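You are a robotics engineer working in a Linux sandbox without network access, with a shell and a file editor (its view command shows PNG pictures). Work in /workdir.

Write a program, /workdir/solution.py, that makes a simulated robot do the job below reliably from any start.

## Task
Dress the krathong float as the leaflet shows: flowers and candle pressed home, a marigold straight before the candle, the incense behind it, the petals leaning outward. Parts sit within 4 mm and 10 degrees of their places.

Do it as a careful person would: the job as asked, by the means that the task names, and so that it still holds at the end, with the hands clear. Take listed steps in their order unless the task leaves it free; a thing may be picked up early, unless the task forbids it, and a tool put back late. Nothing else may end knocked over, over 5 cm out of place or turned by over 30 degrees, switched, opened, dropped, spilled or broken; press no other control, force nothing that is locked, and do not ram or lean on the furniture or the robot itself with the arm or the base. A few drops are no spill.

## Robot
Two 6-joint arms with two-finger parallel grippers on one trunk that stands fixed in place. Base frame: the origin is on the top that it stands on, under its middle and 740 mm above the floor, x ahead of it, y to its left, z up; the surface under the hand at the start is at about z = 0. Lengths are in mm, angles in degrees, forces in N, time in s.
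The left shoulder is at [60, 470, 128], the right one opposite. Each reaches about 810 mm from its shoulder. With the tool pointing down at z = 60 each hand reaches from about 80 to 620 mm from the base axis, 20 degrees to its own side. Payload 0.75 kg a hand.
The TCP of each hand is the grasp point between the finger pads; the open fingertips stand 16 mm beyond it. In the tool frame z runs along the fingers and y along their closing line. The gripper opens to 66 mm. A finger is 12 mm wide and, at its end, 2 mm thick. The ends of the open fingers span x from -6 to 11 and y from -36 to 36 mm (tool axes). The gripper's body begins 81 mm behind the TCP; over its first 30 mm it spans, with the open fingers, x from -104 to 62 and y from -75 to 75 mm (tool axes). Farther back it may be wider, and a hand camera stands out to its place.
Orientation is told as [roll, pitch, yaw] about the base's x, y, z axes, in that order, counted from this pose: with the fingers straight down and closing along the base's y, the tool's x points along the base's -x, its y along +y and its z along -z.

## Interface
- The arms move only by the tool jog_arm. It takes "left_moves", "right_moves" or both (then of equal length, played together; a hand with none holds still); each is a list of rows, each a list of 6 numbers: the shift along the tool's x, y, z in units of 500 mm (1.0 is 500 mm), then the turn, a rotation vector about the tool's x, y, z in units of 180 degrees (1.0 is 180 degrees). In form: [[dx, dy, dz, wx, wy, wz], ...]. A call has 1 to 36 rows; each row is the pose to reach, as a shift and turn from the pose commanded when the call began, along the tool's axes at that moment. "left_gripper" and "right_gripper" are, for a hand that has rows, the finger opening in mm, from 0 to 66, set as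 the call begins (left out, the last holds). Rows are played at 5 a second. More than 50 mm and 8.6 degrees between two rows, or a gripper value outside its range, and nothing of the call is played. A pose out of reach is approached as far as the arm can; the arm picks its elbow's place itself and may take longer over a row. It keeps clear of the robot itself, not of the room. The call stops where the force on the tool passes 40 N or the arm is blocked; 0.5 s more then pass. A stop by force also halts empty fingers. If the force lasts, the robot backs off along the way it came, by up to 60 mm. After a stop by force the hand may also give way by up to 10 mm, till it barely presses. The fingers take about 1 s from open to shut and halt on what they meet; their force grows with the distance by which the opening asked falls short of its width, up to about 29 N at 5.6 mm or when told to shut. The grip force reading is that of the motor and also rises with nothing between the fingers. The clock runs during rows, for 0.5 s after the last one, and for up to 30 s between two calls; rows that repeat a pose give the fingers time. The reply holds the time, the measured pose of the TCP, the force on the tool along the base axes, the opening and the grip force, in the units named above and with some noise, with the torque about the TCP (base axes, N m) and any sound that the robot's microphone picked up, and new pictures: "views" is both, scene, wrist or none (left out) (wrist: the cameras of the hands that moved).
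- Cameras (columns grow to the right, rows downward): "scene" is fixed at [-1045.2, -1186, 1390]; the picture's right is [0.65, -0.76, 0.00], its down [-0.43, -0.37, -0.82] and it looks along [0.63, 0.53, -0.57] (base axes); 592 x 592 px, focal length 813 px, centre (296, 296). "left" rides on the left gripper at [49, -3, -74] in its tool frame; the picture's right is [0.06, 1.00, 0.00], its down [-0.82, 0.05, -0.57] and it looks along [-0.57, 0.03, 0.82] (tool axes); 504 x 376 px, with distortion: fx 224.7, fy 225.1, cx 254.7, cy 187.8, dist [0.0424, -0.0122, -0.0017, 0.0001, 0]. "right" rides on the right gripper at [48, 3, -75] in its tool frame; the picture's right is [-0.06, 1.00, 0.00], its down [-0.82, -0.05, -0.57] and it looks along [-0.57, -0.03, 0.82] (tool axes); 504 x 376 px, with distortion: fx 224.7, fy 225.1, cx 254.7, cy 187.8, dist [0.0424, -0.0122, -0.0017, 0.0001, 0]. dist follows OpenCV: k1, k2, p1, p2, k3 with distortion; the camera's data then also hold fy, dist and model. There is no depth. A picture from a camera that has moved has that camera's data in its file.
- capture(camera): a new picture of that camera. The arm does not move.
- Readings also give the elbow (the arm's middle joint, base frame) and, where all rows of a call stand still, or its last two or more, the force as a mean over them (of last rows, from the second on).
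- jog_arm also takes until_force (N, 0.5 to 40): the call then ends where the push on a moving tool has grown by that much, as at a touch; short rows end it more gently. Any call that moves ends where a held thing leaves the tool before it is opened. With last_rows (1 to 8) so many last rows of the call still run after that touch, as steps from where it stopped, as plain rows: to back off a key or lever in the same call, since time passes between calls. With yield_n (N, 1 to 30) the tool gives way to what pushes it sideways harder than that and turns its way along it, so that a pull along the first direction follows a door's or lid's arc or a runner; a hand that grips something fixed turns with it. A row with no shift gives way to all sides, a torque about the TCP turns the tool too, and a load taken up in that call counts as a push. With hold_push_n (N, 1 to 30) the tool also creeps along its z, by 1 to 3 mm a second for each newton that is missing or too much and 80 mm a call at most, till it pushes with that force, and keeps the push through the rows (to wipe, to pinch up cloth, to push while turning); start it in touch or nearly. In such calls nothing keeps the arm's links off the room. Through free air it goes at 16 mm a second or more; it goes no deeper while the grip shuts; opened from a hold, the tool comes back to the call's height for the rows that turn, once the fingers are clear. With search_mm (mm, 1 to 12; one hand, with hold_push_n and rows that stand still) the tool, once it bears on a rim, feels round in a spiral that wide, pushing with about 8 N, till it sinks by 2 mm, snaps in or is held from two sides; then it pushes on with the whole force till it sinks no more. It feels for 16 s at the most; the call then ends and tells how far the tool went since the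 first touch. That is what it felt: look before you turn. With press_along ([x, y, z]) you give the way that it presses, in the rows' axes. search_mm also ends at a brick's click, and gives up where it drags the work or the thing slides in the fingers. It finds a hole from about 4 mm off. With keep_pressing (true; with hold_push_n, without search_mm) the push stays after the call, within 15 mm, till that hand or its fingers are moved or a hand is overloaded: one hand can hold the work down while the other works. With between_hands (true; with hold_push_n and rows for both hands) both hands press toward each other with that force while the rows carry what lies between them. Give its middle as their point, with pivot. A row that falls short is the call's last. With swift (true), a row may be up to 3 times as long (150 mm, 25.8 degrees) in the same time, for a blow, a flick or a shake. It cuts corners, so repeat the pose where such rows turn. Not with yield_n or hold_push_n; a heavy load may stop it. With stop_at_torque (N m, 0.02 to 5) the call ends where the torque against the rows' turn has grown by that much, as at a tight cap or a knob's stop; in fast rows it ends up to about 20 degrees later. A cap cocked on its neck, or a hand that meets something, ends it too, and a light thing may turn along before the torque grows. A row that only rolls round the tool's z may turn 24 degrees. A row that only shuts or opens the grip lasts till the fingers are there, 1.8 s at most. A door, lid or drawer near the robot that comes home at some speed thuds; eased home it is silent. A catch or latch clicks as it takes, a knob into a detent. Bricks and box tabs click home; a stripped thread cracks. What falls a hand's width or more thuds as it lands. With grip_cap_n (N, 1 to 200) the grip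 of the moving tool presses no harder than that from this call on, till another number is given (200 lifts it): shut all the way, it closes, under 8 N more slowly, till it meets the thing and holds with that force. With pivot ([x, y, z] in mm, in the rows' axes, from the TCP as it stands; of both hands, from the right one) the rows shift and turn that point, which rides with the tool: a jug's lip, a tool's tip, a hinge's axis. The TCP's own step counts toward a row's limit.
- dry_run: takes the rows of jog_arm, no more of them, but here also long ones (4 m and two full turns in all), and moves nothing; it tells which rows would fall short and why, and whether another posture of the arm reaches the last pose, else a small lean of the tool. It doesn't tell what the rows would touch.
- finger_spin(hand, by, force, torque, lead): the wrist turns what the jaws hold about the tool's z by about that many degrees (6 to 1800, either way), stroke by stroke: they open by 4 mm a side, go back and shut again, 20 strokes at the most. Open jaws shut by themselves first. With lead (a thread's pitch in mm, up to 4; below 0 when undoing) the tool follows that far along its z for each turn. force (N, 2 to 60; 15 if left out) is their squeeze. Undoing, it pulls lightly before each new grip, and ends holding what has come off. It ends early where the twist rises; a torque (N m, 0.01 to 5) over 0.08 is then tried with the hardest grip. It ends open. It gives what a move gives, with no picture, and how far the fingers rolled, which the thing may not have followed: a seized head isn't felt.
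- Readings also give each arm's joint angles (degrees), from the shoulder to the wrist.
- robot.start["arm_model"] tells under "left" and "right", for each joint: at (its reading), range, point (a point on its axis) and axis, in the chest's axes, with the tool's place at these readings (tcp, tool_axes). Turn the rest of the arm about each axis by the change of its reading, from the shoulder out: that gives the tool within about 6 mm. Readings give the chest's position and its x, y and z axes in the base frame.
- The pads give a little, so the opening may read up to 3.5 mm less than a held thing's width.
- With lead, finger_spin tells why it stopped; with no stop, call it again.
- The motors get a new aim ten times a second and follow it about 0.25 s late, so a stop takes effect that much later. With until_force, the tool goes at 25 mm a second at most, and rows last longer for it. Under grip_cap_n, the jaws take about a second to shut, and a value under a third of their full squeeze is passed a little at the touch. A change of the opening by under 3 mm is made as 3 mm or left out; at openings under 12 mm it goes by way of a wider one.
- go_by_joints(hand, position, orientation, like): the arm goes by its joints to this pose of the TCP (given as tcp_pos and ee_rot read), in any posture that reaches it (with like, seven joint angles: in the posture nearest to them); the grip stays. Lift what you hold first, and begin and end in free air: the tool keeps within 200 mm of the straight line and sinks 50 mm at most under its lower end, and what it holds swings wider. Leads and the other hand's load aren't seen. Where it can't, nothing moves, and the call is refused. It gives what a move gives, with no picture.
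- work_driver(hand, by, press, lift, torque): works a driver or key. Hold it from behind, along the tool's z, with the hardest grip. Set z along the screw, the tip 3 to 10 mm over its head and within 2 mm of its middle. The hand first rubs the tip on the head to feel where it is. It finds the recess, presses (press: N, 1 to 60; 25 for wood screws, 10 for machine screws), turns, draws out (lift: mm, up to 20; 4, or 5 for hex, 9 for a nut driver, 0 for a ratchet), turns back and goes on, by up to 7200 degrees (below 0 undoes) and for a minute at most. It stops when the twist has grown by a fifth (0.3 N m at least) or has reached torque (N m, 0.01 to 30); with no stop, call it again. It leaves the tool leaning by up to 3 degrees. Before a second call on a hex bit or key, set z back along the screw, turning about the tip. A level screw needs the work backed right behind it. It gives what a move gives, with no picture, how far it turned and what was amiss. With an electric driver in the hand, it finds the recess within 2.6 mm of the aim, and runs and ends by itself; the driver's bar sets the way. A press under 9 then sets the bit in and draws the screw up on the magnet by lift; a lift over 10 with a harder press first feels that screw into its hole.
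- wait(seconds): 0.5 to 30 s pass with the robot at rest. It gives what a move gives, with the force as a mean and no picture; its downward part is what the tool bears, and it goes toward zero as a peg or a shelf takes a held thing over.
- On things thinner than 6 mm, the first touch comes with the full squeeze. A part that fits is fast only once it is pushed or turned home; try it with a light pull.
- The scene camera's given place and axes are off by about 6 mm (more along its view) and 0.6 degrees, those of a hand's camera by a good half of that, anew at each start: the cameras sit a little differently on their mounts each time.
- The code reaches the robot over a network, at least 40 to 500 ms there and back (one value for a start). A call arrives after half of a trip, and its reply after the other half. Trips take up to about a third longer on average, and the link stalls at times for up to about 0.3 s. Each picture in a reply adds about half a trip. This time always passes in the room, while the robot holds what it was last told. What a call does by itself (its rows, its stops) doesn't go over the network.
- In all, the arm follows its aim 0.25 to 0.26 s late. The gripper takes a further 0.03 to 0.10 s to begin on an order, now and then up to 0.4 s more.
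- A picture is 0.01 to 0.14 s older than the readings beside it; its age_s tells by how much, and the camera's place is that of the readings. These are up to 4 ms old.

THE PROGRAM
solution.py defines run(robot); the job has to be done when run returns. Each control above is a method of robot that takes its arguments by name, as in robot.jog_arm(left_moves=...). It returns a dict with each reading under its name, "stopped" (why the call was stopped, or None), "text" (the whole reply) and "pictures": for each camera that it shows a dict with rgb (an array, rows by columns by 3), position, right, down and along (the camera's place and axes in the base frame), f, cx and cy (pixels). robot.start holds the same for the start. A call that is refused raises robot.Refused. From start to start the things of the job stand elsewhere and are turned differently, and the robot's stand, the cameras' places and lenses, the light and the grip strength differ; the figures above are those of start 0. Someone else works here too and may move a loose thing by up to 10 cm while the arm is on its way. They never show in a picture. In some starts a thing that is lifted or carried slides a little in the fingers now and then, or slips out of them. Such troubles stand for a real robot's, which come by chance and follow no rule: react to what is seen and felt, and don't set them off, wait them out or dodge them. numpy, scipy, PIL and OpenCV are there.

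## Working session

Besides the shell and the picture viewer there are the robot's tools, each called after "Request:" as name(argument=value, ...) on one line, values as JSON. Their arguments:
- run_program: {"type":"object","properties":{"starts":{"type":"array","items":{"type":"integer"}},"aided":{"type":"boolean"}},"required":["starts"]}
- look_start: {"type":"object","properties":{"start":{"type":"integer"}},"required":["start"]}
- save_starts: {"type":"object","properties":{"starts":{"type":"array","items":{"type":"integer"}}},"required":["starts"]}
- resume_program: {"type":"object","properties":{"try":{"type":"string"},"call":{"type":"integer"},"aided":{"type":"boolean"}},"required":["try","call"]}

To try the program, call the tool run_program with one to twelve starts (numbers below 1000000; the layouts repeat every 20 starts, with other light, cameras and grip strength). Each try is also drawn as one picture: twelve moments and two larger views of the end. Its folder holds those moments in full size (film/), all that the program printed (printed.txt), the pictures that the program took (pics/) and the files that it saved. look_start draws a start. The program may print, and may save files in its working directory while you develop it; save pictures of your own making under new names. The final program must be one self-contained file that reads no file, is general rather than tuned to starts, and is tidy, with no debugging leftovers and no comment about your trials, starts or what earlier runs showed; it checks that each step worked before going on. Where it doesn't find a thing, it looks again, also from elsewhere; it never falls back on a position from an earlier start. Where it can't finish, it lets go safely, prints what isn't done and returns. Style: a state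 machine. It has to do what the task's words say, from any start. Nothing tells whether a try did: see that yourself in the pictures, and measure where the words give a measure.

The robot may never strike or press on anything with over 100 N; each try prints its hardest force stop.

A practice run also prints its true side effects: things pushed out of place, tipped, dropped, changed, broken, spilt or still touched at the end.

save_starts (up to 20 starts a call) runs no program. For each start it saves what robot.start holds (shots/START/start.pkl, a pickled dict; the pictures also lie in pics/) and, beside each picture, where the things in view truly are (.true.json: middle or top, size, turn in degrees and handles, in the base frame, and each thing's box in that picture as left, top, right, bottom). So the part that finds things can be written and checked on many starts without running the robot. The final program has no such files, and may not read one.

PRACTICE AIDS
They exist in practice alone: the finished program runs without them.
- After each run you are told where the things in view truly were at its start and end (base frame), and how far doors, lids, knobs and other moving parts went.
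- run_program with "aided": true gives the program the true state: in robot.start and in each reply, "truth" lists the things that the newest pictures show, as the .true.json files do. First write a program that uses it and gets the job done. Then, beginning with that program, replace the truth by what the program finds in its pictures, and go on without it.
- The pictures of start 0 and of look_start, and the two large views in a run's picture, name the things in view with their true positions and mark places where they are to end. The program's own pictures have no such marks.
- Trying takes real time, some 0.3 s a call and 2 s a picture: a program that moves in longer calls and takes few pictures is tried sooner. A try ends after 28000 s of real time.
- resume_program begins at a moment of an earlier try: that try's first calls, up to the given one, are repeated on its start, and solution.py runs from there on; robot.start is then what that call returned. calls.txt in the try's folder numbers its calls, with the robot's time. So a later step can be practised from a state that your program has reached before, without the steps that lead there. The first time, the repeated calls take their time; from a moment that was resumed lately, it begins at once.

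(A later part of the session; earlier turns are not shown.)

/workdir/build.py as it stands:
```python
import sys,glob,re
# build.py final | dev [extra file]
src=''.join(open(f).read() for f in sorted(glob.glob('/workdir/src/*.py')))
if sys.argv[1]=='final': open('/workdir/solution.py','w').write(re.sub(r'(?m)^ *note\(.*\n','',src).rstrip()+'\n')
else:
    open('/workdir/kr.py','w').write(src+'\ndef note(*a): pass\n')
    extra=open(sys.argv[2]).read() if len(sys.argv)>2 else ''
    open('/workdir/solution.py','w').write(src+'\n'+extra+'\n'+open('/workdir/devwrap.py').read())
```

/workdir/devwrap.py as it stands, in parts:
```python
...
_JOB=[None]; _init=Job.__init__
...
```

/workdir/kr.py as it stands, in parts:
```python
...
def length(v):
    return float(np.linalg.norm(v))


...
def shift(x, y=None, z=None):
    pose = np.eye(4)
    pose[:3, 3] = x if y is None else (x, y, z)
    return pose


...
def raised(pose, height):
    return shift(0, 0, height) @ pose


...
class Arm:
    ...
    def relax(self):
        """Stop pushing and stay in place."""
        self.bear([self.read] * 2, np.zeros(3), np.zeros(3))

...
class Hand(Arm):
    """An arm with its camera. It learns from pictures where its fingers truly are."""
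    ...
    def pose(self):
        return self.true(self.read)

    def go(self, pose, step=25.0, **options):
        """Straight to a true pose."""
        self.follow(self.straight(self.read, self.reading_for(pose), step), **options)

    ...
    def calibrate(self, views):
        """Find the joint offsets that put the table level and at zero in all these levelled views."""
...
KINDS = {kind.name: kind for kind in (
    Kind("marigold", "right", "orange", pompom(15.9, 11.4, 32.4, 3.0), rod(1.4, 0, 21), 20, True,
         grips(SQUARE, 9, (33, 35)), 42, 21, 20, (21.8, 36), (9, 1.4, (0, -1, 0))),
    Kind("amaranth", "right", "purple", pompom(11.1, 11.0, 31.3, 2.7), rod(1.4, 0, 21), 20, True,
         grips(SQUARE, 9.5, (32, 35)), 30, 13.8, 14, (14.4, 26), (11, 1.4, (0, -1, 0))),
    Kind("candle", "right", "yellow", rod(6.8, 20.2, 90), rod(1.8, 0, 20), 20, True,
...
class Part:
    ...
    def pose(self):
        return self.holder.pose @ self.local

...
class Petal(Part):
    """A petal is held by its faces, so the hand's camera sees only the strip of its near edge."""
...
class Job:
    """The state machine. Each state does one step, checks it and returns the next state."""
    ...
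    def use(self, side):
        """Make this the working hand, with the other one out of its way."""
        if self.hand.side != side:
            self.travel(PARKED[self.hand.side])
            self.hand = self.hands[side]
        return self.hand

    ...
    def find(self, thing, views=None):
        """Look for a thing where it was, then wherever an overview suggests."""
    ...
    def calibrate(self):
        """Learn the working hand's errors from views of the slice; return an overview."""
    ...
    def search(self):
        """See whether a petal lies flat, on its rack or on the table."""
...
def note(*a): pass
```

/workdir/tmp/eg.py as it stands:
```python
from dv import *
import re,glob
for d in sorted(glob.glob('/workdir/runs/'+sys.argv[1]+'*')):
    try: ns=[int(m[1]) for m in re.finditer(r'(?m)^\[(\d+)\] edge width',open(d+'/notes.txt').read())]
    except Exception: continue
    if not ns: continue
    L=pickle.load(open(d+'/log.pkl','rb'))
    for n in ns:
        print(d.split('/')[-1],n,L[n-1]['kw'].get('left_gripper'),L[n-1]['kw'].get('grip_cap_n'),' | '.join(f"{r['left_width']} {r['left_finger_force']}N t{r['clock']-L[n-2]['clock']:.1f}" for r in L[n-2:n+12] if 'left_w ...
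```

Request:
run_program(starts=[400,420,440,460,480,459,479], aided=true)

```text
start 400: the program ran to its end; ended at 75 s after 40 calls; force stops 0; side effects: krathong petal broken; picture: runs/048_start400/film.png
truly, at the start (base frame, mm): banana trunk slice middle [354.0, 21.0, 18.0], turned -28.0 degrees; folded leaf petal middle [256.0, 346.0, 28.0], turned 93.0 degrees; folded leaf petal middle [244.0, 240.0, 50.0], turned -90.0 degrees; folded leaf petal middle [302.0, 330.0, 50.0], turned -90.0 degrees; folded leaf petal middle [302.0, 240.0, 50.0], turned -90.0 degrees; folded leaf petal middle [360.0, 330.0, 50.0], turned -90.0 degrees; folded leaf petal middle [360.0, 240.0, 50.0], turned -90.0 degrees; folded leaf petal middle [418.0, 330.0, 50.0], turned -90.0 degrees; folded leaf petal middle [418.0, 240.0, 50.0], turned -90.0 degrees; incense stick middle [360.0, -359.0, 74.0], turned -61.0 degrees; incense stick middle [403.0, -335.0, 74.0], turned -61.0 degrees; incense stick middle [447.0, -311.0, 74.0], turned -61.0 degrees; marigold flower middle [241.0, -152.0, 28.0], turned -98.0 degrees; globe amaranth flower middle [233.0, -207.0, 27.0], turned -98.0 degrees; marigold flower middle [296.0, -161.0, 28.0], turned -98.0 degrees; globe amaranth flower middle [288.0, -215.0, 27.0], turned -98.0 degrees
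truly, at the end (base frame, mm): banana trunk slice middle [354.0, 21.0, 18.0], turned -28.0 degrees; folded leaf petal middle [223.0, 343.0, 23.0], turned 91.0 degrees; folded leaf petal middle [243.0, 243.0, 50.0], turned -91.0 degrees; folded leaf petal middle [302.0, 332.0, 50.0], turned -91.0 degrees; folded leaf petal middle [360.0, 331.0, 50.0], turned -91.0 degrees; folded leaf petal middle [359.0, 241.0, 50.0], turned -91.0 degrees; folded leaf petal middle [418.0, 330.0, 50.0], turned -91.0 degrees; folded leaf petal middle [417.0, 241.0, 50.0], turned -91.0 degrees; incense stick middle [360.0, -359.0, 74.0], turned -61.0 degrees; incense stick middle [403.0, -335.0, 74.0], turned -61.0 degrees; incense stick middle [447.0, -311.0, 74.0], turned -61.0 degrees; marigold flower middle [241.0, -152.0, 28.0], turned -98.0 degrees; globe amaranth flower middle [233.0, -207.0, 27.0], turned -98.0 degrees; marigold flower middle [296.0, -161.0, 28.0], turned -98.0 degrees; globe amaranth flower middle [288.0, -215.0, 27.0], turned -98.0 degrees; marigold flower middle [350.0, -169.0, 28.0], turned -98.0 degrees
[40] == <lambda>
[40] up 0 the left arm stopped: stopped in row 6 (left hand): the held thing left the tool; the commanded pose is now the measured one

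start 420: the program ran to its end; ended at 74 s after 40 calls; force stops 0; side effects: krathong petal broken; picture: runs/048_start420/film.png
truly, at the start (base frame, mm): banana trunk slice middle [354.0, 21.0, 18.0], turned -28.0 degrees; folded leaf petal middle [256.0, 346.0, 28.0], turned 93.0 degrees; folded leaf petal middle [244.0, 240.0, 50.0], turned -90.0 degrees; folded leaf petal middle [302.0, 330.0, 50.0], turned -90.0 degrees; folded leaf petal middle [302.0, 240.0, 50.0], turned -90.0 degrees; folded leaf petal middle [360.0, 330.0, 50.0], turned -90.0 degrees; folded leaf petal middle [360.0, 240.0, 50.0], turned -90.0 degrees; folded leaf petal middle [418.0, 330.0, 50.0], turned -90.0 degrees; folded leaf petal middle [418.0, 240.0, 50.0], turned -90.0 degrees; incense stick middle [360.0, -359.0, 74.0], turned -61.0 degrees; incense stick middle [403.0, -335.0, 74.0], turned -61.0 degrees; incense stick middle [447.0, -311.0, 74.0], turned -61.0 degrees; marigold flower middle [241.0, -152.0, 28.0], turned -98.0 degrees; globe amaranth flower middle [233.0, -207.0, 27.0], turned -98.0 degrees; marigold flower middle [296.0, -161.0, 28.0], turned -98.0 degrees; globe amaranth flower middle [288.0, -215.0, 27.0], turned -98.0 degrees
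truly, at the end (base frame, mm): banana trunk slice middle [354.0, 21.0, 18.0], turned -28.0 degrees; folded leaf petal middle [235.0, 345.0, 29.0], turned 92.0 degrees; folded leaf petal middle [243.0, 244.0, 50.0], turned -91.0 degrees; folded leaf petal middle [303.0, 333.0, 50.0], turned -91.0 degrees; folded leaf petal middle [301.0, 243.0, 50.0], turned -91.0 degrees; folded leaf petal middle [360.0, 332.0, 50.0], turned -91.0 degrees; folded leaf petal middle [359.0, 242.0, 50.0], turned -91.0 degrees; folded leaf petal middle [418.0, 331.0, 50.0], turned -91.0 degrees; folded leaf petal middle [417.0, 241.0, 50.0], turned -91.0 degrees; incense stick middle [360.0, -359.0, 74.0], turned -61.0 degrees; incense stick middle [403.0, -335.0, 74.0], turned -61.0 degrees; incense stick middle [447.0, -311.0, 74.0], turned -61.0 degrees; marigold flower middle [241.0, -152.0, 28.0], turned -98.0 degrees; globe amaranth flower middle [233.0, -207.0, 27.0], turned -98.0 degrees; marigold flower middle [296.0, -161.0, 28.0], turned -98.0 degrees; globe amaranth flower middle [288.0, -215.0, 27.0], turned -98.0 degrees
[40] == <lambda>
[40] up 0 the left arm stopped: stopped in row 7 (left hand): the held thing left the tool; the commanded pose is now the measured one

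start 440: the program ran to its end; ended at 75 s after 42 calls; force stops 0; side effects: none; picture: runs/048_start440/film.png
truly, at the start (base frame, mm): banana trunk slice middle [354.0, 21.0, 18.0], turned -28.0 degrees; folded leaf petal middle [256.0, 346.0, 28.0], turned 93.0 degrees; folded leaf petal middle [302.0, 330.0, 50.0], turned -90.0 degrees; folded leaf petal middle [302.0, 240.0, 50.0], turned -90.0 degrees; folded leaf petal middle [360.0, 330.0, 50.0], turned -90.0 degrees; folded leaf petal middle [360.0, 240.0, 50.0], turned -90.0 degrees; folded leaf petal middle [418.0, 330.0, 50.0], turned -90.0 degrees; folded leaf petal middle [418.0, 240.0, 50.0], turned -90.0 degrees; incense stick middle [360.0, -359.0, 74.0], turned -61.0 degrees; incense stick middle [403.0, -335.0, 74.0], turned -61.0 degrees; incense stick middle [447.0, -311.0, 74.0], turned -61.0 degrees; marigold flower middle [241.0, -152.0, 28.0], turned -98.0 degrees; globe amaranth flower middle [233.0, -207.0, 27.0], turned -98.0 degrees; marigold flower middle [296.0, -161.0, 28.0], turned -98.0 degrees; globe amaranth flower middle [288.0, -215.0, 27.0], turned -98.0 degrees; marigold flower middle [350.0, -169.0, 28.0], turned -98.0 degrees
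truly, at the end (base frame, mm): banana trunk slice middle [354.0, 21.0, 18.0], turned -28.0 degrees; folded leaf petal middle [257.0, 346.0, 28.0], turned 92.0 degrees; folded leaf petal middle [244.0, 240.0, 50.0], turned -90.0 degrees; folded leaf petal middle [302.0, 330.0, 50.0], turned -90.0 degrees; folded leaf petal middle [302.0, 240.0, 50.0], turned -90.0 degrees; folded leaf petal middle [360.0, 330.0, 50.0], turned -90.0 degrees; folded leaf petal middle [360.0, 240.0, 50.0], turned -90.0 degrees; folded leaf petal middle [418.0, 330.0, 50.0], turned -90.0 degrees; folded leaf petal middle [418.0, 240.0, 50.0], turned -90.0 degrees; incense stick middle [360.0, -359.0, 74.0], turned -61.0 degrees; incense stick middle [403.0, -335.0, 74.0], turned -61.0 degrees; incense stick middle [447.0, -311.0, 74.0], turned -61.0 degrees; marigold flower middle [241.0, -152.0, 28.0], turned -98.0 degrees; globe amaranth flower middle [233.0, -207.0, 27.0], turned -98.0 degrees; marigold flower middle [296.0, -161.0, 28.0], turned -98.0 degrees; globe amaranth flower middle [288.0, -215.0, 27.0], turned -98.0 degrees
[42] == <lambda>
[42] up 5.19 the left arm stopped: stopped in row 3 (left hand): the held thing left the tool; the commanded pose is now the measured one

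start 460: the program ran to its end; ended at 66 s after 33 calls; force stops 0; side effects: none; picture: runs/048_start460/film.png
truly, at the start (base frame, mm): banana trunk slice middle [354.0, 21.0, 18.0], turned -28.0 degrees; folded leaf petal middle [256.0, 346.0, 28.0], turned 93.0 degrees; folded leaf petal middle [244.0, 240.0, 50.0], turned -90.0 degrees; folded leaf petal middle [302.0, 330.0, 50.0], turned -90.0 degrees; folded leaf petal middle [302.0, 240.0, 50.0], turned -90.0 degrees; folded leaf petal middle [360.0, 330.0, 50.0], turned -90.0 degrees; folded leaf petal middle [360.0, 240.0, 50.0], turned -90.0 degrees; folded leaf petal middle [418.0, 330.0, 50.0], turned -90.0 degrees; folded leaf petal middle [418.0, 240.0, 50.0], turned -90.0 degrees; incense stick middle [360.0, -359.0, 74.0], turned -61.0 degrees; incense stick middle [403.0, -335.0, 74.0], turned -61.0 degrees; incense stick middle [447.0, -311.0, 74.0], turned -61.0 degrees; marigold flower middle [241.0, -152.0, 28.0], turned -98.0 degrees; globe amaranth flower middle [233.0, -207.0, 27.0], turned -98.0 degrees; marigold flower middle [296.0, -161.0, 28.0], turned -98.0 degrees; globe amaranth flower middle [288.0, -215.0, 27.0], turned -98.0 degrees
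truly, at the end (base frame, mm): banana trunk slice middle [354.0, 21.0, 18.0], turned -28.0 degrees; folded leaf petal middle [256.0, 346.0, 28.0], turned 93.0 degrees; folded leaf petal middle [244.0, 240.0, 50.0], turned -90.0 degrees; folded leaf petal middle [302.0, 330.0, 50.0], turned -90.0 degrees; folded leaf petal middle [302.0, 240.0, 50.0], turned -90.0 degrees; folded leaf petal middle [360.0, 330.0, 50.0], turned -90.0 degrees; folded leaf petal middle [360.0, 240.0, 50.0], turned -90.0 degrees; folded leaf petal middle [418.0, 330.0, 50.0], turned -90.0 degrees; folded leaf petal middle [418.0, 240.0, 50.0], turned -90.0 degrees; incense stick middle [360.0, -359.0, 74.0], turned -61.0 degrees; incense stick middle [403.0, -335.0, 74.0], turned -61.0 degrees; incense stick middle [447.0, -311.0, 74.0], turned -61.0 degrees; marigold flower middle [241.0, -152.0, 28.0], turned -98.0 degrees; globe amaranth flower middle [233.0, -207.0, 27.0], turned -98.0 degrees; marigold flower middle [296.0, -161.0, 28.0], turned -98.0 degrees; globe amaranth flower middle [288.0, -215.0, 27.0], turned -98.0 degrees
[33] == <lambda>
[33] up 0 the fallen petal cannot be reached

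start 480: the program ran to its end; ended at 75 s after 45 calls; force stops 0; side effects: none; picture: runs/048_start480/film.png
truly, at the start (base frame, mm): banana trunk slice middle [354.0, 21.0, 18.0], turned -28.0 degrees; folded leaf petal middle [256.0, 346.0, 28.0], turned 93.0 degrees; folded leaf petal middle [244.0, 240.0, 50.0], turned -90.0 degrees; folded leaf petal middle [302.0, 330.0, 50.0], turned -90.0 degrees; folded leaf petal middle [302.0, 240.0, 50.0], turned -90.0 degrees; folded leaf petal middle [360.0, 330.0, 50.0], turned -90.0 degrees; folded leaf petal middle [360.0, 240.0, 50.0], turned -90.0 degrees; folded leaf petal middle [418.0, 330.0, 50.0], turned -90.0 degrees; folded leaf petal middle [418.0, 240.0, 50.0], turned -90.0 degrees; incense stick middle [360.0, -359.0, 74.0], turned -61.0 degrees; incense stick middle [403.0, -335.0, 74.0], turned -61.0 degrees; incense stick middle [447.0, -311.0, 74.0], turned -61.0 degrees; marigold flower middle [241.0, -152.0, 28.0], turned -98.0 degrees; globe amaranth flower middle [233.0, -207.0, 27.0], turned -98.0 degrees; marigold flower middle [296.0, -161.0, 28.0], turned -98.0 degrees; globe amaranth flower middle [288.0, -215.0, 27.0], turned -98.0 degrees
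truly, at the end (base frame, mm): banana trunk slice middle [354.0, 21.0, 18.0], turned -28.0 degrees; folded leaf petal middle [258.0, 345.0, 28.0], turned 93.0 degrees; folded leaf petal middle [245.0, 240.0, 50.0], turned -90.0 degrees; folded leaf petal middle [303.0, 329.0, 50.0], turned -90.0 degrees; folded leaf petal middle [303.0, 239.0, 50.0], turned -90.0 degrees; folded leaf petal middle [361.0, 329.0, 50.0], turned -90.0 degrees; folded leaf petal middle [361.0, 239.0, 50.0], turned -90.0 degrees; folded leaf petal middle [419.0, 329.0, 50.0], turned -90.0 degrees; folded leaf petal middle [419.0, 239.0, 50.0], turned -90.0 degrees; incense stick middle [360.0, -359.0, 74.0], turned -61.0 degrees; incense stick middle [403.0, -335.0, 74.0], turned -61.0 degrees; incense stick middle [447.0, -311.0, 74.0], turned -61.0 degrees; marigold flower middle [241.0, -152.0, 28.0], turned -98.0 degrees; globe amaranth flower middle [233.0, -207.0, 27.0], turned -98.0 degrees; marigold flower middle [296.0, -161.0, 28.0], turned -98.0 degrees; globe amaranth flower middle [288.0, -215.0, 27.0], turned -98.0 degrees
[42] V 4 lifted 42.0 0.0
[45] up 7.02 None

start 459: the program ran to its end; ended at 81 s after 46 calls; force stops 0; side effects: none; picture: runs/048_start459/film.png
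truly, at the start (base frame, mm): banana trunk slice middle [360.0, 90.0, 18.0], turned -121.0 degrees; folded leaf petal middle [244.0, 347.0, 50.0], turned -69.0 degrees; folded leaf petal middle [276.0, 263.0, 50.0], turned -69.0 degrees; folded leaf petal middle [298.0, 368.0, 50.0], turned -69.0 degrees; folded leaf petal middle [330.0, 284.0, 50.0], turned -69.0 degrees; folded leaf petal middle [352.0, 389.0, 50.0], turned -69.0 degrees; folded leaf petal middle [384.0, 305.0, 50.0], turned -69.0 degrees; folded leaf petal middle [411.0, 397.0, 28.0], turned -68.0 degrees; folded leaf petal middle [438.0, 326.0, 50.0], turned -69.0 degrees; incense stick middle [350.0, -291.0, 74.0], turned -71.0 degrees; incense stick middle [397.0, -275.0, 74.0], turned -71.0 degrees; incense stick middle [445.0, -259.0, 74.0], turned -71.0 degrees; marigold flower middle [223.0, -119.0, 28.0], turned -87.0 degrees; globe amaranth flower middle [226.0, -174.0, 27.0], turned -87.0 degrees; marigold flower middle [277.0, -116.0, 28.0], turned -87.0 degrees; globe amaranth flower middle [280.0, -171.0, 27.0], turned -87.0 degrees
truly, at the end (base frame, mm): banana trunk slice middle [360.0, 90.0, 18.0], turned -121.0 degrees; folded leaf petal middle [244.0, 347.0, 50.0], turned -70.0 degrees; folded leaf petal middle [275.0, 262.0, 50.0], turned -70.0 degrees; folded leaf petal middle [298.0, 367.0, 50.0], turned -70.0 degrees; folded leaf petal middle [330.0, 283.0, 50.0], turned -70.0 degrees; folded leaf petal middle [353.0, 387.0, 50.0], turned -70.0 degrees; folded leaf petal middle [384.0, 303.0, 50.0], turned -70.0 degrees; folded leaf petal middle [409.0, 393.0, 28.0], turned -68.0 degrees; folded leaf petal middle [438.0, 323.0, 50.0], turned -70.0 degrees; incense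 stick middle [350.0, -291.0, 74.0], turned -71.0 degrees; incense stick middle [397.0, -275.0, 74.0], turned -71.0 degrees; incense stick middle [445.0, -259.0, 74.0], turned -71.0 degrees; marigold flower middle [223.0, -119.0, 28.0], turned -87.0 degrees; globe amaranth flower middle [226.0, -174.0, 27.0], turned -87.0 degrees; marigold flower middle [277.0, -116.0, 28.0], turned -87.0 degrees; globe amaranth flower middle [280.0, -171.0, 27.0], turned -87.0 degrees
[43] V 2 lifted 43.3 4.6
[46] up 3.36 None

start 479: the program ran to its end; ended at 83 s after 42 calls; force stops 0; side effects: none; picture: runs/048_start479/film.png
truly, at the start (base frame, mm): banana trunk slice middle [360.0, 90.0, 18.0], turned -121.0 degrees; folded leaf petal middle [244.0, 347.0, 50.0], turned -69.0 degrees; folded leaf petal middle [276.0, 263.0, 50.0], turned -69.0 degrees; folded leaf petal middle [298.0, 368.0, 50.0], turned -69.0 degrees; folded leaf petal middle [330.0, 284.0, 50.0], turned -69.0 degrees; folded leaf petal middle [352.0, 389.0, 50.0], turned -69.0 degrees; folded leaf petal middle [384.0, 305.0, 50.0], turned -69.0 degrees; folded leaf petal middle [411.0, 397.0, 28.0], turned -68.0 degrees; folded leaf petal middle [438.0, 326.0, 50.0], turned -69.0 degrees; incense stick middle [350.0, -291.0, 74.0], turned -71.0 degrees; incense stick middle [397.0, -275.0, 74.0], turned -71.0 degrees; marigold flower middle [223.0, -119.0, 28.0], turned -87.0 degrees; globe amaranth flower middle [226.0, -174.0, 27.0], turned -87.0 degrees; marigold flower middle [277.0, -116.0, 28.0], turned -87.0 degrees; globe amaranth flower middle [280.0, -171.0, 27.0], turned -87.0 degrees; marigold flower middle [332.0, -113.0, 28.0], turned -87.0 degrees
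truly, at the end (base frame, mm): banana trunk slice middle [360.0, 90.0, 18.0], turned -121.0 degrees; folded leaf petal middle [243.0, 347.0, 50.0], turned -69.0 degrees; folded leaf petal middle [276.0, 263.0, 50.0], turned -69.0 degrees; folded leaf petal middle [298.0, 368.0, 50.0], turned -69.0 degrees; folded leaf petal middle [330.0, 284.0, 50.0], turned -69.0 degrees; folded leaf petal middle [352.0, 389.0, 50.0], turned -69.0 degrees; folded leaf petal middle [384.0, 305.0, 50.0], turned -69.0 degrees; folded leaf petal middle [411.0, 397.0, 28.0], turned -68.0 degrees; folded leaf petal middle [438.0, 325.0, 50.0], turned -69.0 degrees; incense stick middle [350.0, -291.0, 74.0], turned -71.0 degrees; incense stick middle [397.0, -275.0, 74.0], turned -71.0 degrees; incense stick middle [445.0, -259.0, 74.0], turned -71.0 degrees; marigold flower middle [223.0, -119.0, 28.0], turned -87.0 degrees; globe amaranth flower middle [226.0, -174.0, 27.0], turned -87.0 degrees; marigold flower middle [277.0, -116.0, 28.0], turned -87.0 degrees; globe amaranth flower middle [280.0, -171.0, 27.0], turned -87.0 degrees
[42] == <lambda>
[42] up 4.86 the left arm stopped: stopped in row 2 (left hand): the held thing left the tool; the commanded pose is now the measured one
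```

```bash
cd /workdir/tmp && python eg.py 044; python eg.py 048; grep -h -E "down|edge width" ../runs/044*/notes.txt ../runs/048*/notes.txt | cut -c1-100 | paste - - ; grep -h claim ../runs/048_start460/notes.txt; echo;  grep -h claim ../runs/048_start400/notes.txt; echo; grep -h claim ../runs/048_start459/notes.txt
```

```text
044_start200 39 42.5 8 65.9 0.0N t0.0 | 46.5 4.1N t2.0 | 43.2 5.0N t4.4 | 43.0 5.0N t6.8 | 65.9 0.1N t9.5 | 66.0 0.0N t11.3
044_start220 39 42.5 8 65.7 0.1N t0.0 | 47.2 4.3N t2.0 | 43.6 4.8N t4.3 | 42.2 5.3N t5.7 | 42.2 5.7N t6.7 | 42.2 6.1N t8.8 | 66.0 0.0N t11.0 | 66.0 0.0N t12.8
044_start239 40 42.5 8 65.9 0.1N t0.0 | 47.1 4.9N t2.0 | 43.5 5.5N t4.2 | 43.5 5.5N t5.2 | 43.5 5.2N t6.2 | 43.5 5.6N t8.4 | 65.5 0.0N t9.6 | 65.5 0.1N t11.4
044_start240 39 42.5 8 65.6 0.1N t0.0 | 45.9 5.8N t2.4 | 43.5 3.8N t4.8 | 42.1 5.8N t5.8 | 42.1 5.3N t6.8 | 42.1 5.0N t9.2 | 65.9 0.1N t11.0 | 65.9 0.1N t12.8
044_start259 40 42.5 8 65.9 0.0N t0.0 | 46.4 3.7N t2.1 | 42.9 4.6N t4.4 | 41.6 5.6N t5.4 | 41.6 6.4N t6.5 | 41.6 6.9N t8.8 | 65.6 0.0N t10.2 | 65.6 0.1N t12.1
044_start260 39 42.5 8 65.6 0.1N t0.0 | 45.6 5.6N t2.6 | 43.5 3.9N t5.3 | 42.2 5.9N t6.8 | 42.2 5.8N t8.0 | 42.2 5.7N t10.7 | 66.0 0.0N t13.7 | 66.0 0.1N t15.7
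044_start279 40 42.5 8 66.0 0.0N t0.0 | 46.8 4.4N t2.2 | 43.8 5.7N t4.5 | 43.8 5.6N t5.6 | 43.8 5.3N t6.7 | 43.8 5.4N t8.8 | 65.7 0.0N t10.1 | 65.7 0.0N t12.0
044_start300 39 42.5 8 65.6 0.2N t0.0 | 47.5 5.3N t2.3 | 43.3 3.9N t4.4 | 43.6 4.8N t5.7 | 43.6 4.4N t7.6 | 43.6 4.6N t38.5 | 43.6 4.6N t69.4 | 43.6 4.8N t100.3 | 43.4 4.3N t103.8 | 65.4 0.2N t105.9 | 65.5 0.2N t1
048_start400 39 42.5 8 65.8 0.1N t0.0 | 46.3 5.9N t2.5 | 42.2 0.1N t4.9
048_start420 39 42.5 8 66.0 0.2N t0.0 | 46.8 4.4N t2.8 | 42.6 0.0N t5.4
048_start440 41 42.5 8 65.9 0.1N t0.0 | 44.6 5.4N t2.5 | 41.0 0.1N t4.1
048_start459 42 42.5 8 65.9 0.0N t0.0 | 43.3 4.4N t2.7 | 43.3 4.6N t4.9 | 43.4 5.1N t7.4 | 65.8 0.1N t8.8 | 65.9 0.1N t10.6
048_start480 41 42.5 8 66.0 0.1N t0.0 | 42.0 0.1N t2.9 | 42.0 0.0N t5.3 | 41.9 0.0N t7.8 | 65.9 0.0N t10.1 | 65.9 0.2N t11.8
[38] down [-0.4 -1.6 -0.6  0.7  1.7  0. ] [-2.9  1.7  4.1]	[39] edge width 46.5 [ 0.2 -3.1 -0.7  0.6  1.6 -0.3]
[38] down [ 0.5 -1.1  0.4  0.9  1.6  0.1] [-3.8  2.8 11.2]	[39] edge width 47.2 [ 1.5 -4.1  0.1  0.5  1.7 -0.3]
[39] down [ 1.1 -0.5  0.   0.2  1.5  0.1] [-3.5  0.4  4.5]	[40] edge width 47.1 [ 1.1 -3.3 -0.1  0.2  1.5 -0.1]
[38] down [ 1.4 -0.7  1.   0.8  1.3  0.3] [-2.8  3.1 11.8]	[39] edge width 45.9 [ 1.7 -4.7  0.7  0.3  1.3 -0.3]
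[39] down [-0.2 -0.1  0.3  0.2  1.2 -0. ] [-6.8  1.9  4.8]	[40] edge width 46.4 [ 1.2 -1.9  0.   0.1  0.9 -0.2]
[38] down [ 0.9 -0.4 -0.2  1.1  1.2 -0.1] [-6.3  4.4 12.6]	[39] edge width 45.6 [ 2.4 -4.3 -0.7  0.5  1.1 -0.2]
[39] down [ 1.3 -0.3 -0.2  0.1  0.7 -0.5] [-1.5  1.4  3.3]	[40] edge width 46.8 [ 1.6 -3.1 -0.4  0.   0.6 -0.7]
[38] down [ 0.8 -1.4 -0.   0.9  1.4 -0.3] [-5.9  3.4 14.3]	[39] edge width 47.5 [ 1.3 -5.6 -0.5  0.4  1.4 -0.2]
[38] down [ 1.7 -1.8  0.1  0.7  1.   0. ] [-4.4  3.7  9.5]	[39] edge width 46.3 [ 2.7 -5.7 -0.1  0.3  1.2 -0. ]
[38] down [ 0.  -1.2  0.5  0.8  1.4 -0.8] [-2.2  0.9  7. ]	[39] edge width 46.8 [ 1.3 -3.8  0.2  0.6  1.5 -0.7]
[40] down [ 2.  -1.   5.8  1.   1.3  0. ] [-0.9 -0.6 -4.1]	[41] edge width 44.6 [ 2.4 -1.3  6.6  1.   1.   0. ]
[41] down [ 2.9 -0.9  4.3  0.2  0.5  0.1] [ 0.5 -0.6 -2.9]	[42] edge width 43.3 [ 3.8 -1.   6.6  0.2  0.3  0.1]
[41] down [ 1.1 -0.7  4.9 -0.2  1.6 -1.2] [ 0.1 -1.  -3.1]	[40] down [ 2.  -1.3  7.1  0.7  1.1  0.2] [-0.2  0.9 -3.7]
[41] edge width 42.0 [ 3.6 -1.7  8.9  0.4  0.6  0.3]	
[29] claim [257.4 244.1] [0.0, 1.0, 0.85] 105
[29] claim [255.1 334.1] [0.52, 0.84, 0.96] 16
[29] claim [315.3 245.6] [1.0, 0.99, 0.98] 117
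[29] claim [313.1 335.6] [1.0, 1.0, 0.98] 54
[29] claim [373.3 247.1] [0.9, 1.0, 0.93] 152
[29] claim [371.  337.1] [1.0, 1.0, 0.86] 111
[29] claim [431.3 248.6] [0.84, 0.71, 0.99] 198
[29] claim [429.  338.5] [0.96, 0.69, 0.98] 168

[29] claim [255.9 243.5] [0.53, 1.0, 0.86] 106
[29] claim [256.5 333.5] [0.45, 0.78, 0.98] 16
[29] claim [313.9 243.1] [1.0, 0.96, 0.99] 118
[29] claim [314.5 333.1] [1.0, 1.0, 0.99] 56
[29] claim [371.9 242.8] [0.83, 1.0, 0.83] 154
[29] claim [372.5 332.8] [0.96, 1.0, 0.76] 113
[29] claim [429.9 242.4] [0.9, 0.71, 0.98] 200
[29] claim [430.5 332.4] [0.96, 0.72, 0.98] 170

[29] claim [285.9 278. ] [1.0, 1.0, 0.76] 179
[29] claim [251.3 361.1] [1.0, 1.0, 0.82] 164
[29] claim [339.4 300.3] [1.0, 0.99, 0.93] 129
[29] claim [304.8 383.4] [1.0, 1.0, 0.9] 106
[29] claim [393.  322.6] [0.97, 1.0, 0.9] 88
[29] claim [358.4 405.7] [1.0, 1.0, 0.84] 50
[29] claim [446.5 344.9] [0.93, 0.79, 1.0] 75
[29] claim [411.9 428. ] [0.93, 0.85, 0.59] 19
```

```bash
cd /workdir && cat > tmp/x_edge.py <<'E'
import os,re
_S=int(re.search(r'start(\d+)',os.getcwd())[1]) if 'start' in os.getcwd() else -1
def survey(self):
    self.use('left'); views=self.calibrate(); self.find(self.bench.racks[2],views)
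    self.surveyed=['left','right']; self.kind=KINDS['petal']; return self.search
Job.survey=survey
def offer(self):
    h=self.hand; r=_LOG[-1]; note('lifted',r['left_width'],r['left_finger_force'])
    if _S in (200,220):
        h.go(shift(10,0,0)@raised(self.back,{200:25,220:90}[_S]),6); h.grip(66); self.robot.wait(seconds=1); return None
    h.go(self.back,6); h.grip(66); h.go(raised(h.pose,50),10); return None
Job.offer=offer
Job.recover=lambda self:None
_lean=Hand.lean_on
def lean_on(self,*a,**k):
    _JOB[0].back=raised(self.pose,2); _lean(self,*a,**k)
Hand.lean_on=lean_on
_grip=Hand.grip
def grip(self,o,**k):
    if o==42.5 and _S==400: return _grip(self,46.5,**k)
    _grip(self,o,**k)
    if o==42.5 and _S==420:
        for n in range(12):
            self.go(raised(self.pose,4),4); r=self.robot.wait(seconds=1); note('step',self.pose[2,3],r['left_width'],r['left_finger_force'])
Hand.grip=grip
Job.report=lambda self:note(self.trouble)
Petal.claim=lambda self,views,place:length((self.pose[:3,3]-place)[:2])
E
python build.py dev tmp/x_edge.py
```

```text
(no output)
```

Request:
run_program(starts=[400,420,200,220], aided=true)

```text
start 400: the program ran to its end; ended at 75 s after 40 calls; force stops 0; side effects: krathong petal is still touched; picture: runs/049_start400/film.png
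truly, at the start (base frame, mm): banana trunk slice middle [354.0, 21.0, 18.0], turned -28.0 degrees; folded leaf petal middle [256.0, 346.0, 28.0], turned 93.0 degrees; folded leaf petal middle [244.0, 240.0, 50.0], turned -90.0 degrees; folded leaf petal middle [302.0, 330.0, 50.0], turned -90.0 degrees; folded leaf petal middle [302.0, 240.0, 50.0], turned -90.0 degrees; folded leaf petal middle [360.0, 330.0, 50.0], turned -90.0 degrees; folded leaf petal middle [360.0, 240.0, 50.0], turned -90.0 degrees; folded leaf petal middle [418.0, 330.0, 50.0], turned -90.0 degrees; folded leaf petal middle [418.0, 240.0, 50.0], turned -90.0 degrees; incense stick middle [360.0, -359.0, 74.0], turned -61.0 degrees; incense stick middle [403.0, -335.0, 74.0], turned -61.0 degrees; incense stick middle [447.0, -311.0, 74.0], turned -61.0 degrees; marigold flower middle [241.0, -152.0, 28.0], turned -98.0 degrees; globe amaranth flower middle [233.0, -207.0, 27.0], turned -98.0 degrees; marigold flower middle [296.0, -161.0, 28.0], turned -98.0 degrees; globe amaranth flower middle [288.0, -215.0, 27.0], turned -98.0 degrees
truly, at the end (base frame, mm): banana trunk slice middle [354.0, 21.0, 18.0], turned -28.0 degrees; folded leaf petal middle [251.0, 343.0, 46.0], turned 92.0 degrees; folded leaf petal middle [243.0, 244.0, 50.0], turned -91.0 degrees; folded leaf petal middle [302.0, 333.0, 50.0], turned -91.0 degrees; folded leaf petal middle [361.0, 332.0, 50.0], turned -91.0 degrees; folded leaf petal middle [359.0, 242.0, 50.0], turned -91.0 degrees; folded leaf petal middle [418.0, 331.0, 50.0], turned -91.0 degrees; folded leaf petal middle [417.0, 241.0, 50.0], turned -91.0 degrees; incense stick middle [360.0, -359.0, 74.0], turned -61.0 degrees; incense stick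 middle [403.0, -335.0, 74.0], turned -61.0 degrees; incense stick middle [447.0, -311.0, 74.0], turned -61.0 degrees; marigold flower middle [241.0, -152.0, 28.0], turned -98.0 degrees; globe amaranth flower middle [233.0, -207.0, 27.0], turned -98.0 degrees; marigold flower middle [296.0, -161.0, 28.0], turned -98.0 degrees; globe amaranth flower middle [288.0, -215.0, 27.0], turned -98.0 degrees; marigold flower middle [350.0, -169.0, 28.0], turned -98.0 degrees
[40] == <lambda>
[40] the left arm stopped: stopped in row 4 (left hand): the held thing left the tool; the commanded pose is now the measured one

start 420: the program ran to its end; ended at 117 s after 67 calls; force stops 0; side effects: none; picture: runs/049_start420/film.png
truly, at the start (base frame, mm): banana trunk slice middle [354.0, 21.0, 18.0], turned -28.0 degrees; folded leaf petal middle [256.0, 346.0, 28.0], turned 93.0 degrees; folded leaf petal middle [244.0, 240.0, 50.0], turned -90.0 degrees; folded leaf petal middle [302.0, 330.0, 50.0], turned -90.0 degrees; folded leaf petal middle [302.0, 240.0, 50.0], turned -90.0 degrees; folded leaf petal middle [360.0, 330.0, 50.0], turned -90.0 degrees; folded leaf petal middle [360.0, 240.0, 50.0], turned -90.0 degrees; folded leaf petal middle [418.0, 330.0, 50.0], turned -90.0 degrees; folded leaf petal middle [418.0, 240.0, 50.0], turned -90.0 degrees; incense stick middle [360.0, -359.0, 74.0], turned -61.0 degrees; incense stick middle [403.0, -335.0, 74.0], turned -61.0 degrees; incense stick middle [447.0, -311.0, 74.0], turned -61.0 degrees; marigold flower middle [241.0, -152.0, 28.0], turned -98.0 degrees; globe amaranth flower middle [233.0, -207.0, 27.0], turned -98.0 degrees; marigold flower middle [296.0, -161.0, 28.0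], turned -98.0 degrees; globe amaranth flower middle [288.0, -215.0, 27.0], turned -98.0 degrees
truly, at the end (base frame, mm): banana trunk slice middle [354.0, 21.0, 18.0], turned -28.0 degrees; folded leaf petal middle [254.0, 340.0, 28.0], turned 89.0 degrees; folded leaf petal middle [247.0, 234.0, 50.0], turned -88.0 degrees; folded leaf petal middle [302.0, 325.0, 50.0], turned -88.0 degrees; folded leaf petal middle [304.0, 235.0, 50.0], turned -88.0 degrees; folded leaf petal middle [360.0, 327.0, 50.0], turned -88.0 degrees; folded leaf petal middle [362.0, 237.0, 50.0], turned -88.0 degrees; folded leaf petal middle [418.0, 328.0, 50.0], turned -88.0 degrees; folded leaf petal middle [420.0, 238.0, 50.0], turned -88.0 degrees; incense stick middle [360.0, -359.0, 74.0], turned -61.0 degrees; incense stick middle [403.0, -335.0, 74.0], turned -61.0 degrees; incense stick middle [447.0, -311.0, 74.0], turned -61.0 degrees; marigold flower middle [241.0, -152.0, 28.0], turned -98.0 degrees; globe amaranth flower middle [233.0, -207.0, 27.0], turned -98.0 degrees; marigold flower middle [296.0, -161.0, 28.0], turned -98.0 degrees; globe amaranth flower middle [288.0, -215.0, 27.0], turned -98.0 degrees
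[64] lifted 42.9 5.3
[67] None

start 200: the program ran to its end; ended at 73 s after 43 calls; force stops 0; side effects: none; picture: runs/049_start200/film.png
truly, at the start (base frame, mm): banana trunk slice middle [354.0, 21.0, 18.0], turned -28.0 degrees; folded leaf petal middle [256.0, 346.0, 28.0], turned 93.0 degrees; folded leaf petal middle [244.0, 240.0, 50.0], turned -90.0 degrees; folded leaf petal middle [302.0, 330.0, 50.0], turned -90.0 degrees; folded leaf petal middle [302.0, 240.0, 50.0], turned -90.0 degrees; folded leaf petal middle [360.0, 330.0, 50.0], turned -90.0 degrees; folded leaf petal middle [360.0, 240.0, 50.0], turned -90.0 degrees; folded leaf petal middle [418.0, 330.0, 50.0], turned -90.0 degrees; folded leaf petal middle [418.0, 240.0, 50.0], turned -90.0 degrees; incense stick middle [360.0, -359.0, 74.0], turned -61.0 degrees; incense stick middle [403.0, -335.0, 74.0], turned -61.0 degrees; incense stick middle [447.0, -311.0, 74.0], turned -61.0 degrees; marigold flower middle [241.0, -152.0, 28.0], turned -98.0 degrees; globe amaranth flower middle [233.0, -207.0, 27.0], turned -98.0 degrees; marigold flower middle [296.0, -161.0, 28.0], turned -98.0 degrees; globe amaranth flower middle [288.0, -215.0, 27.0], turned -98.0 degrees
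truly, at the end (base frame, mm): banana trunk slice middle [354.0, 21.0, 18.0], turned -28.0 degrees; folded leaf petal middle [261.0, 345.0, 28.0], turned 92.0 degrees; folded leaf petal middle [243.0, 242.0, 50.0], turned -91.0 degrees; folded leaf petal middle [302.0, 331.0, 50.0], turned -91.0 degrees; folded leaf petal middle [360.0, 331.0, 50.0], turned -91.0 degrees; folded leaf petal middle [359.0, 241.0, 50.0], turned -91.0 degrees; folded leaf petal middle [418.0, 330.0, 50.0], turned -91.0 degrees; folded leaf petal middle [417.0, 240.0, 50.0], turned -91.0 degrees; incense stick middle [360.0, -359.0, 74.0], turned -61.0 degrees; incense stick middle [403.0, -335.0, 74.0], turned -61.0 degrees; incense stick middle [447.0, -311.0, 74.0], turned -61.0 degrees; marigold flower middle [241.0, -152.0, 28.0], turned -98.0 degrees; globe amaranth flower middle [233.0, -207.0, 27.0], turned -98.0 degrees; marigold flower middle [296.0, -161.0, 28.0], turned -98.0 degrees; globe amaranth flower middle [288.0, -215.0, 27.0], turned -98.0 degrees; marigold flower middle [350.0, -169.0, 28.0], turned -98.0 degrees
[40] lifted 43.0 5.2
[43] None

start 220: the program ran to its end; ended at 66 s after 40 calls; force stops 0; side effects: krathong petal broken; picture: runs/049_start220/film.png
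truly, at the start (base frame, mm): banana trunk slice middle [354.0, 21.0, 18.0], turned -28.0 degrees; folded leaf petal middle [256.0, 346.0, 28.0], turned 93.0 degrees; folded leaf petal middle [302.0, 330.0, 50.0], turned -90.0 degrees; folded leaf petal middle [302.0, 240.0, 50.0], turned -90.0 degrees; folded leaf petal middle [360.0, 330.0, 50.0], turned -90.0 degrees; folded leaf petal middle [360.0, 240.0, 50.0], turned -90.0 degrees; folded leaf petal middle [418.0, 330.0, 50.0], turned -90.0 degrees; folded leaf petal middle [418.0, 240.0, 50.0], turned -90.0 degrees; incense stick middle [360.0, -359.0, 74.0], turned -61.0 degrees; marigold flower middle [241.0, -152.0, 28.0], turned -98.0 degrees; globe amaranth flower middle [233.0, -207.0, 27.0], turned -98.0 degrees; marigold flower middle [296.0, -161.0, 28.0], turned -98.0 degrees; globe amaranth flower middle [288.0, -215.0, 27.0], turned -98.0 degrees; marigold flower middle [350.0, -169.0, 28.0], turned -98.0 degrees; globe amaranth flower middle [342.0, -223.0, 27.0], turned -98.0 degrees; marigold flower middle [405.0, -177.0, 28.0], turned -98.0 degrees
truly, at the end (base frame, mm): banana trunk slice middle [354.0, 21.0, 18.0], turned -28.0 degrees; folded leaf petal middle [239.0, 344.0, 28.0], turned 93.0 degrees; folded leaf petal middle [244.0, 241.0, 50.0], turned -90.0 degrees; folded leaf petal middle [302.0, 331.0, 50.0], turned -90.0 degrees; folded leaf petal middle [302.0, 241.0, 50.0], turned -90.0 degrees; folded leaf petal middle [360.0, 331.0, 50.0], turned -90.0 degrees; folded leaf petal middle [360.0, 241.0, 50.0], turned -90.0 degrees; folded leaf petal middle [418.0, 330.0, 50.0], turned -90.0 degrees; folded leaf petal middle [417.0, 240.0, 50.0], turned -90.0 degrees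; incense stick middle [360.0, -359.0, 74.0], turned -61.0 degrees; incense stick middle [403.0, -335.0, 74.0], turned -61.0 degrees; incense stick middle [447.0, -311.0, 74.0], turned -61.0 degrees; marigold flower middle [241.0, -152.0, 28.0], turned -98.0 degrees; globe amaranth flower middle [233.0, -207.0, 27.0], turned -98.0 degrees; marigold flower middle [296.0, -161.0, 28.0], turned -98.0 degrees; globe amaranth flower middle [288.0, -215.0, 27.0], turned -98.0 degrees
[40] == <lambda>
[40] the left arm stopped: stopped in row 7 (left hand): the held thing left the tool; the commanded pose is now the measured one
```

```bash
cd /workdir && grep -h -E "step|down|edge width|lifted" runs/049*/notes.txt | cut -c1-100
```

```text
[38] down [ 0.3 -0.7 -0.6  0.7  1.2  0.2] [-3.2  2.5  4. ]
[39] edge width 46.5 [ 1.  -1.7 -0.6  0.6  1.2  0.2]
[40] lifted 43.0 5.2
[38] down [ 1.4  0.1  0.3  1.   1.4 -0.3] [-3.3  3.  10.3]
[39] edge width 47.2 [ 2.  -2.6  0.1  0.6  1.6 -0.1]
[38] down [ 0.8 -0.9  0.2  1.2  2.   0.2] [-6.   4.2 11.4]
[39] edge width 47.2 [ 1.9 -4.5 -0.2  0.6  1.5  0.1]
[38] down [-0.1 -0.1  0.2  1.2  1.4 -0.6] [-3.8  2.5  6.4]
[41] step 47.4 42.9 4.8
[43] step 51.39 42.9 4.6
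[45] step 54.99 42.9 5.1
[47] step 59.68 42.9 5.1
[49] step 63.09 42.9 5.0
[51] step 67.08 42.9 4.8
[53] step 71.08 42.9 4.9
[55] step 75.37 42.9 5.0
[57] step 78.18 42.9 5.5
[59] step 82.37 42.9 5.3
[61] step 86.46 42.9 5.2
[63] step 90.96 42.9 4.3
[63] edge width 42.9 [ 2.1 -1.  48.7  0.8  1.1 -0.6]
[64] lifted 42.9 5.3
```

```bash
cd /workdir && cat > tmp/x_edge.py <<'E'
import os,re
_S=int(re.search(r'start(\d+)',os.getcwd())[1]) if 'start' in os.getcwd() else -1
_V=_S//20%5; _R=[]
def survey(self):
    self.use('left'); views=self.calibrate(); self.find(self.bench.racks[2],views)
    self.surveyed=['left','right']; self.kind=KINDS['petal']; return self.search
Job.survey=survey
def offer(self):
    h=self.hand; r=_LOG[-1]; _R.append(f"{r['left_width']:.0f}/{r['left_finger_force']:.0f}")
    h.go(raised(self.back,8),8); h.go(self.back,6); h.grip(66); p=h.part; p.holder,p.local=self.was; h.part=self.edge_grip=None
    h.go(raised(h.pose,60),15); self.effort=0
    return self.take_up if len(_R)<10 else None
Job.offer=offer
Job.recover=lambda self:None
_lean=Hand.lean_on
def lean_on(self,*a,**k):
    j=_JOB[0]; j.back=raised(self.pose,1); j.was=(j.wanted.holder,j.wanted.local); _lean(self,*a,**k)
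Hand.lean_on=lean_on
_grip=Hand.grip
def grip(self,o,**k):
    if o!=42.5 or _V==0: return _grip(self,o,**k)
    if _V==1: _grip(self,30,**k)
    if _V==2: _grip(self,o,**k); self.go(raised(self.pose,3),3); self.robot.wait(seconds=1)
    if _V==3: self.relax(); _grip(self,30,**k); self.go(raised(self.pose,3),3); self.robot.wait(seconds=1)
    if _V==4: _grip(self,42.5,grip_cap_n=14)
Hand.grip=grip
Job.report=lambda self:note('V',_V,*_R,str(self.trouble)[20:50])
Petal.claim=lambda self,views,place:length((self.pose[:3,3]-place)[:2])
E
python build.py dev tmp/x_edge.py
```

```text
(no output)
```

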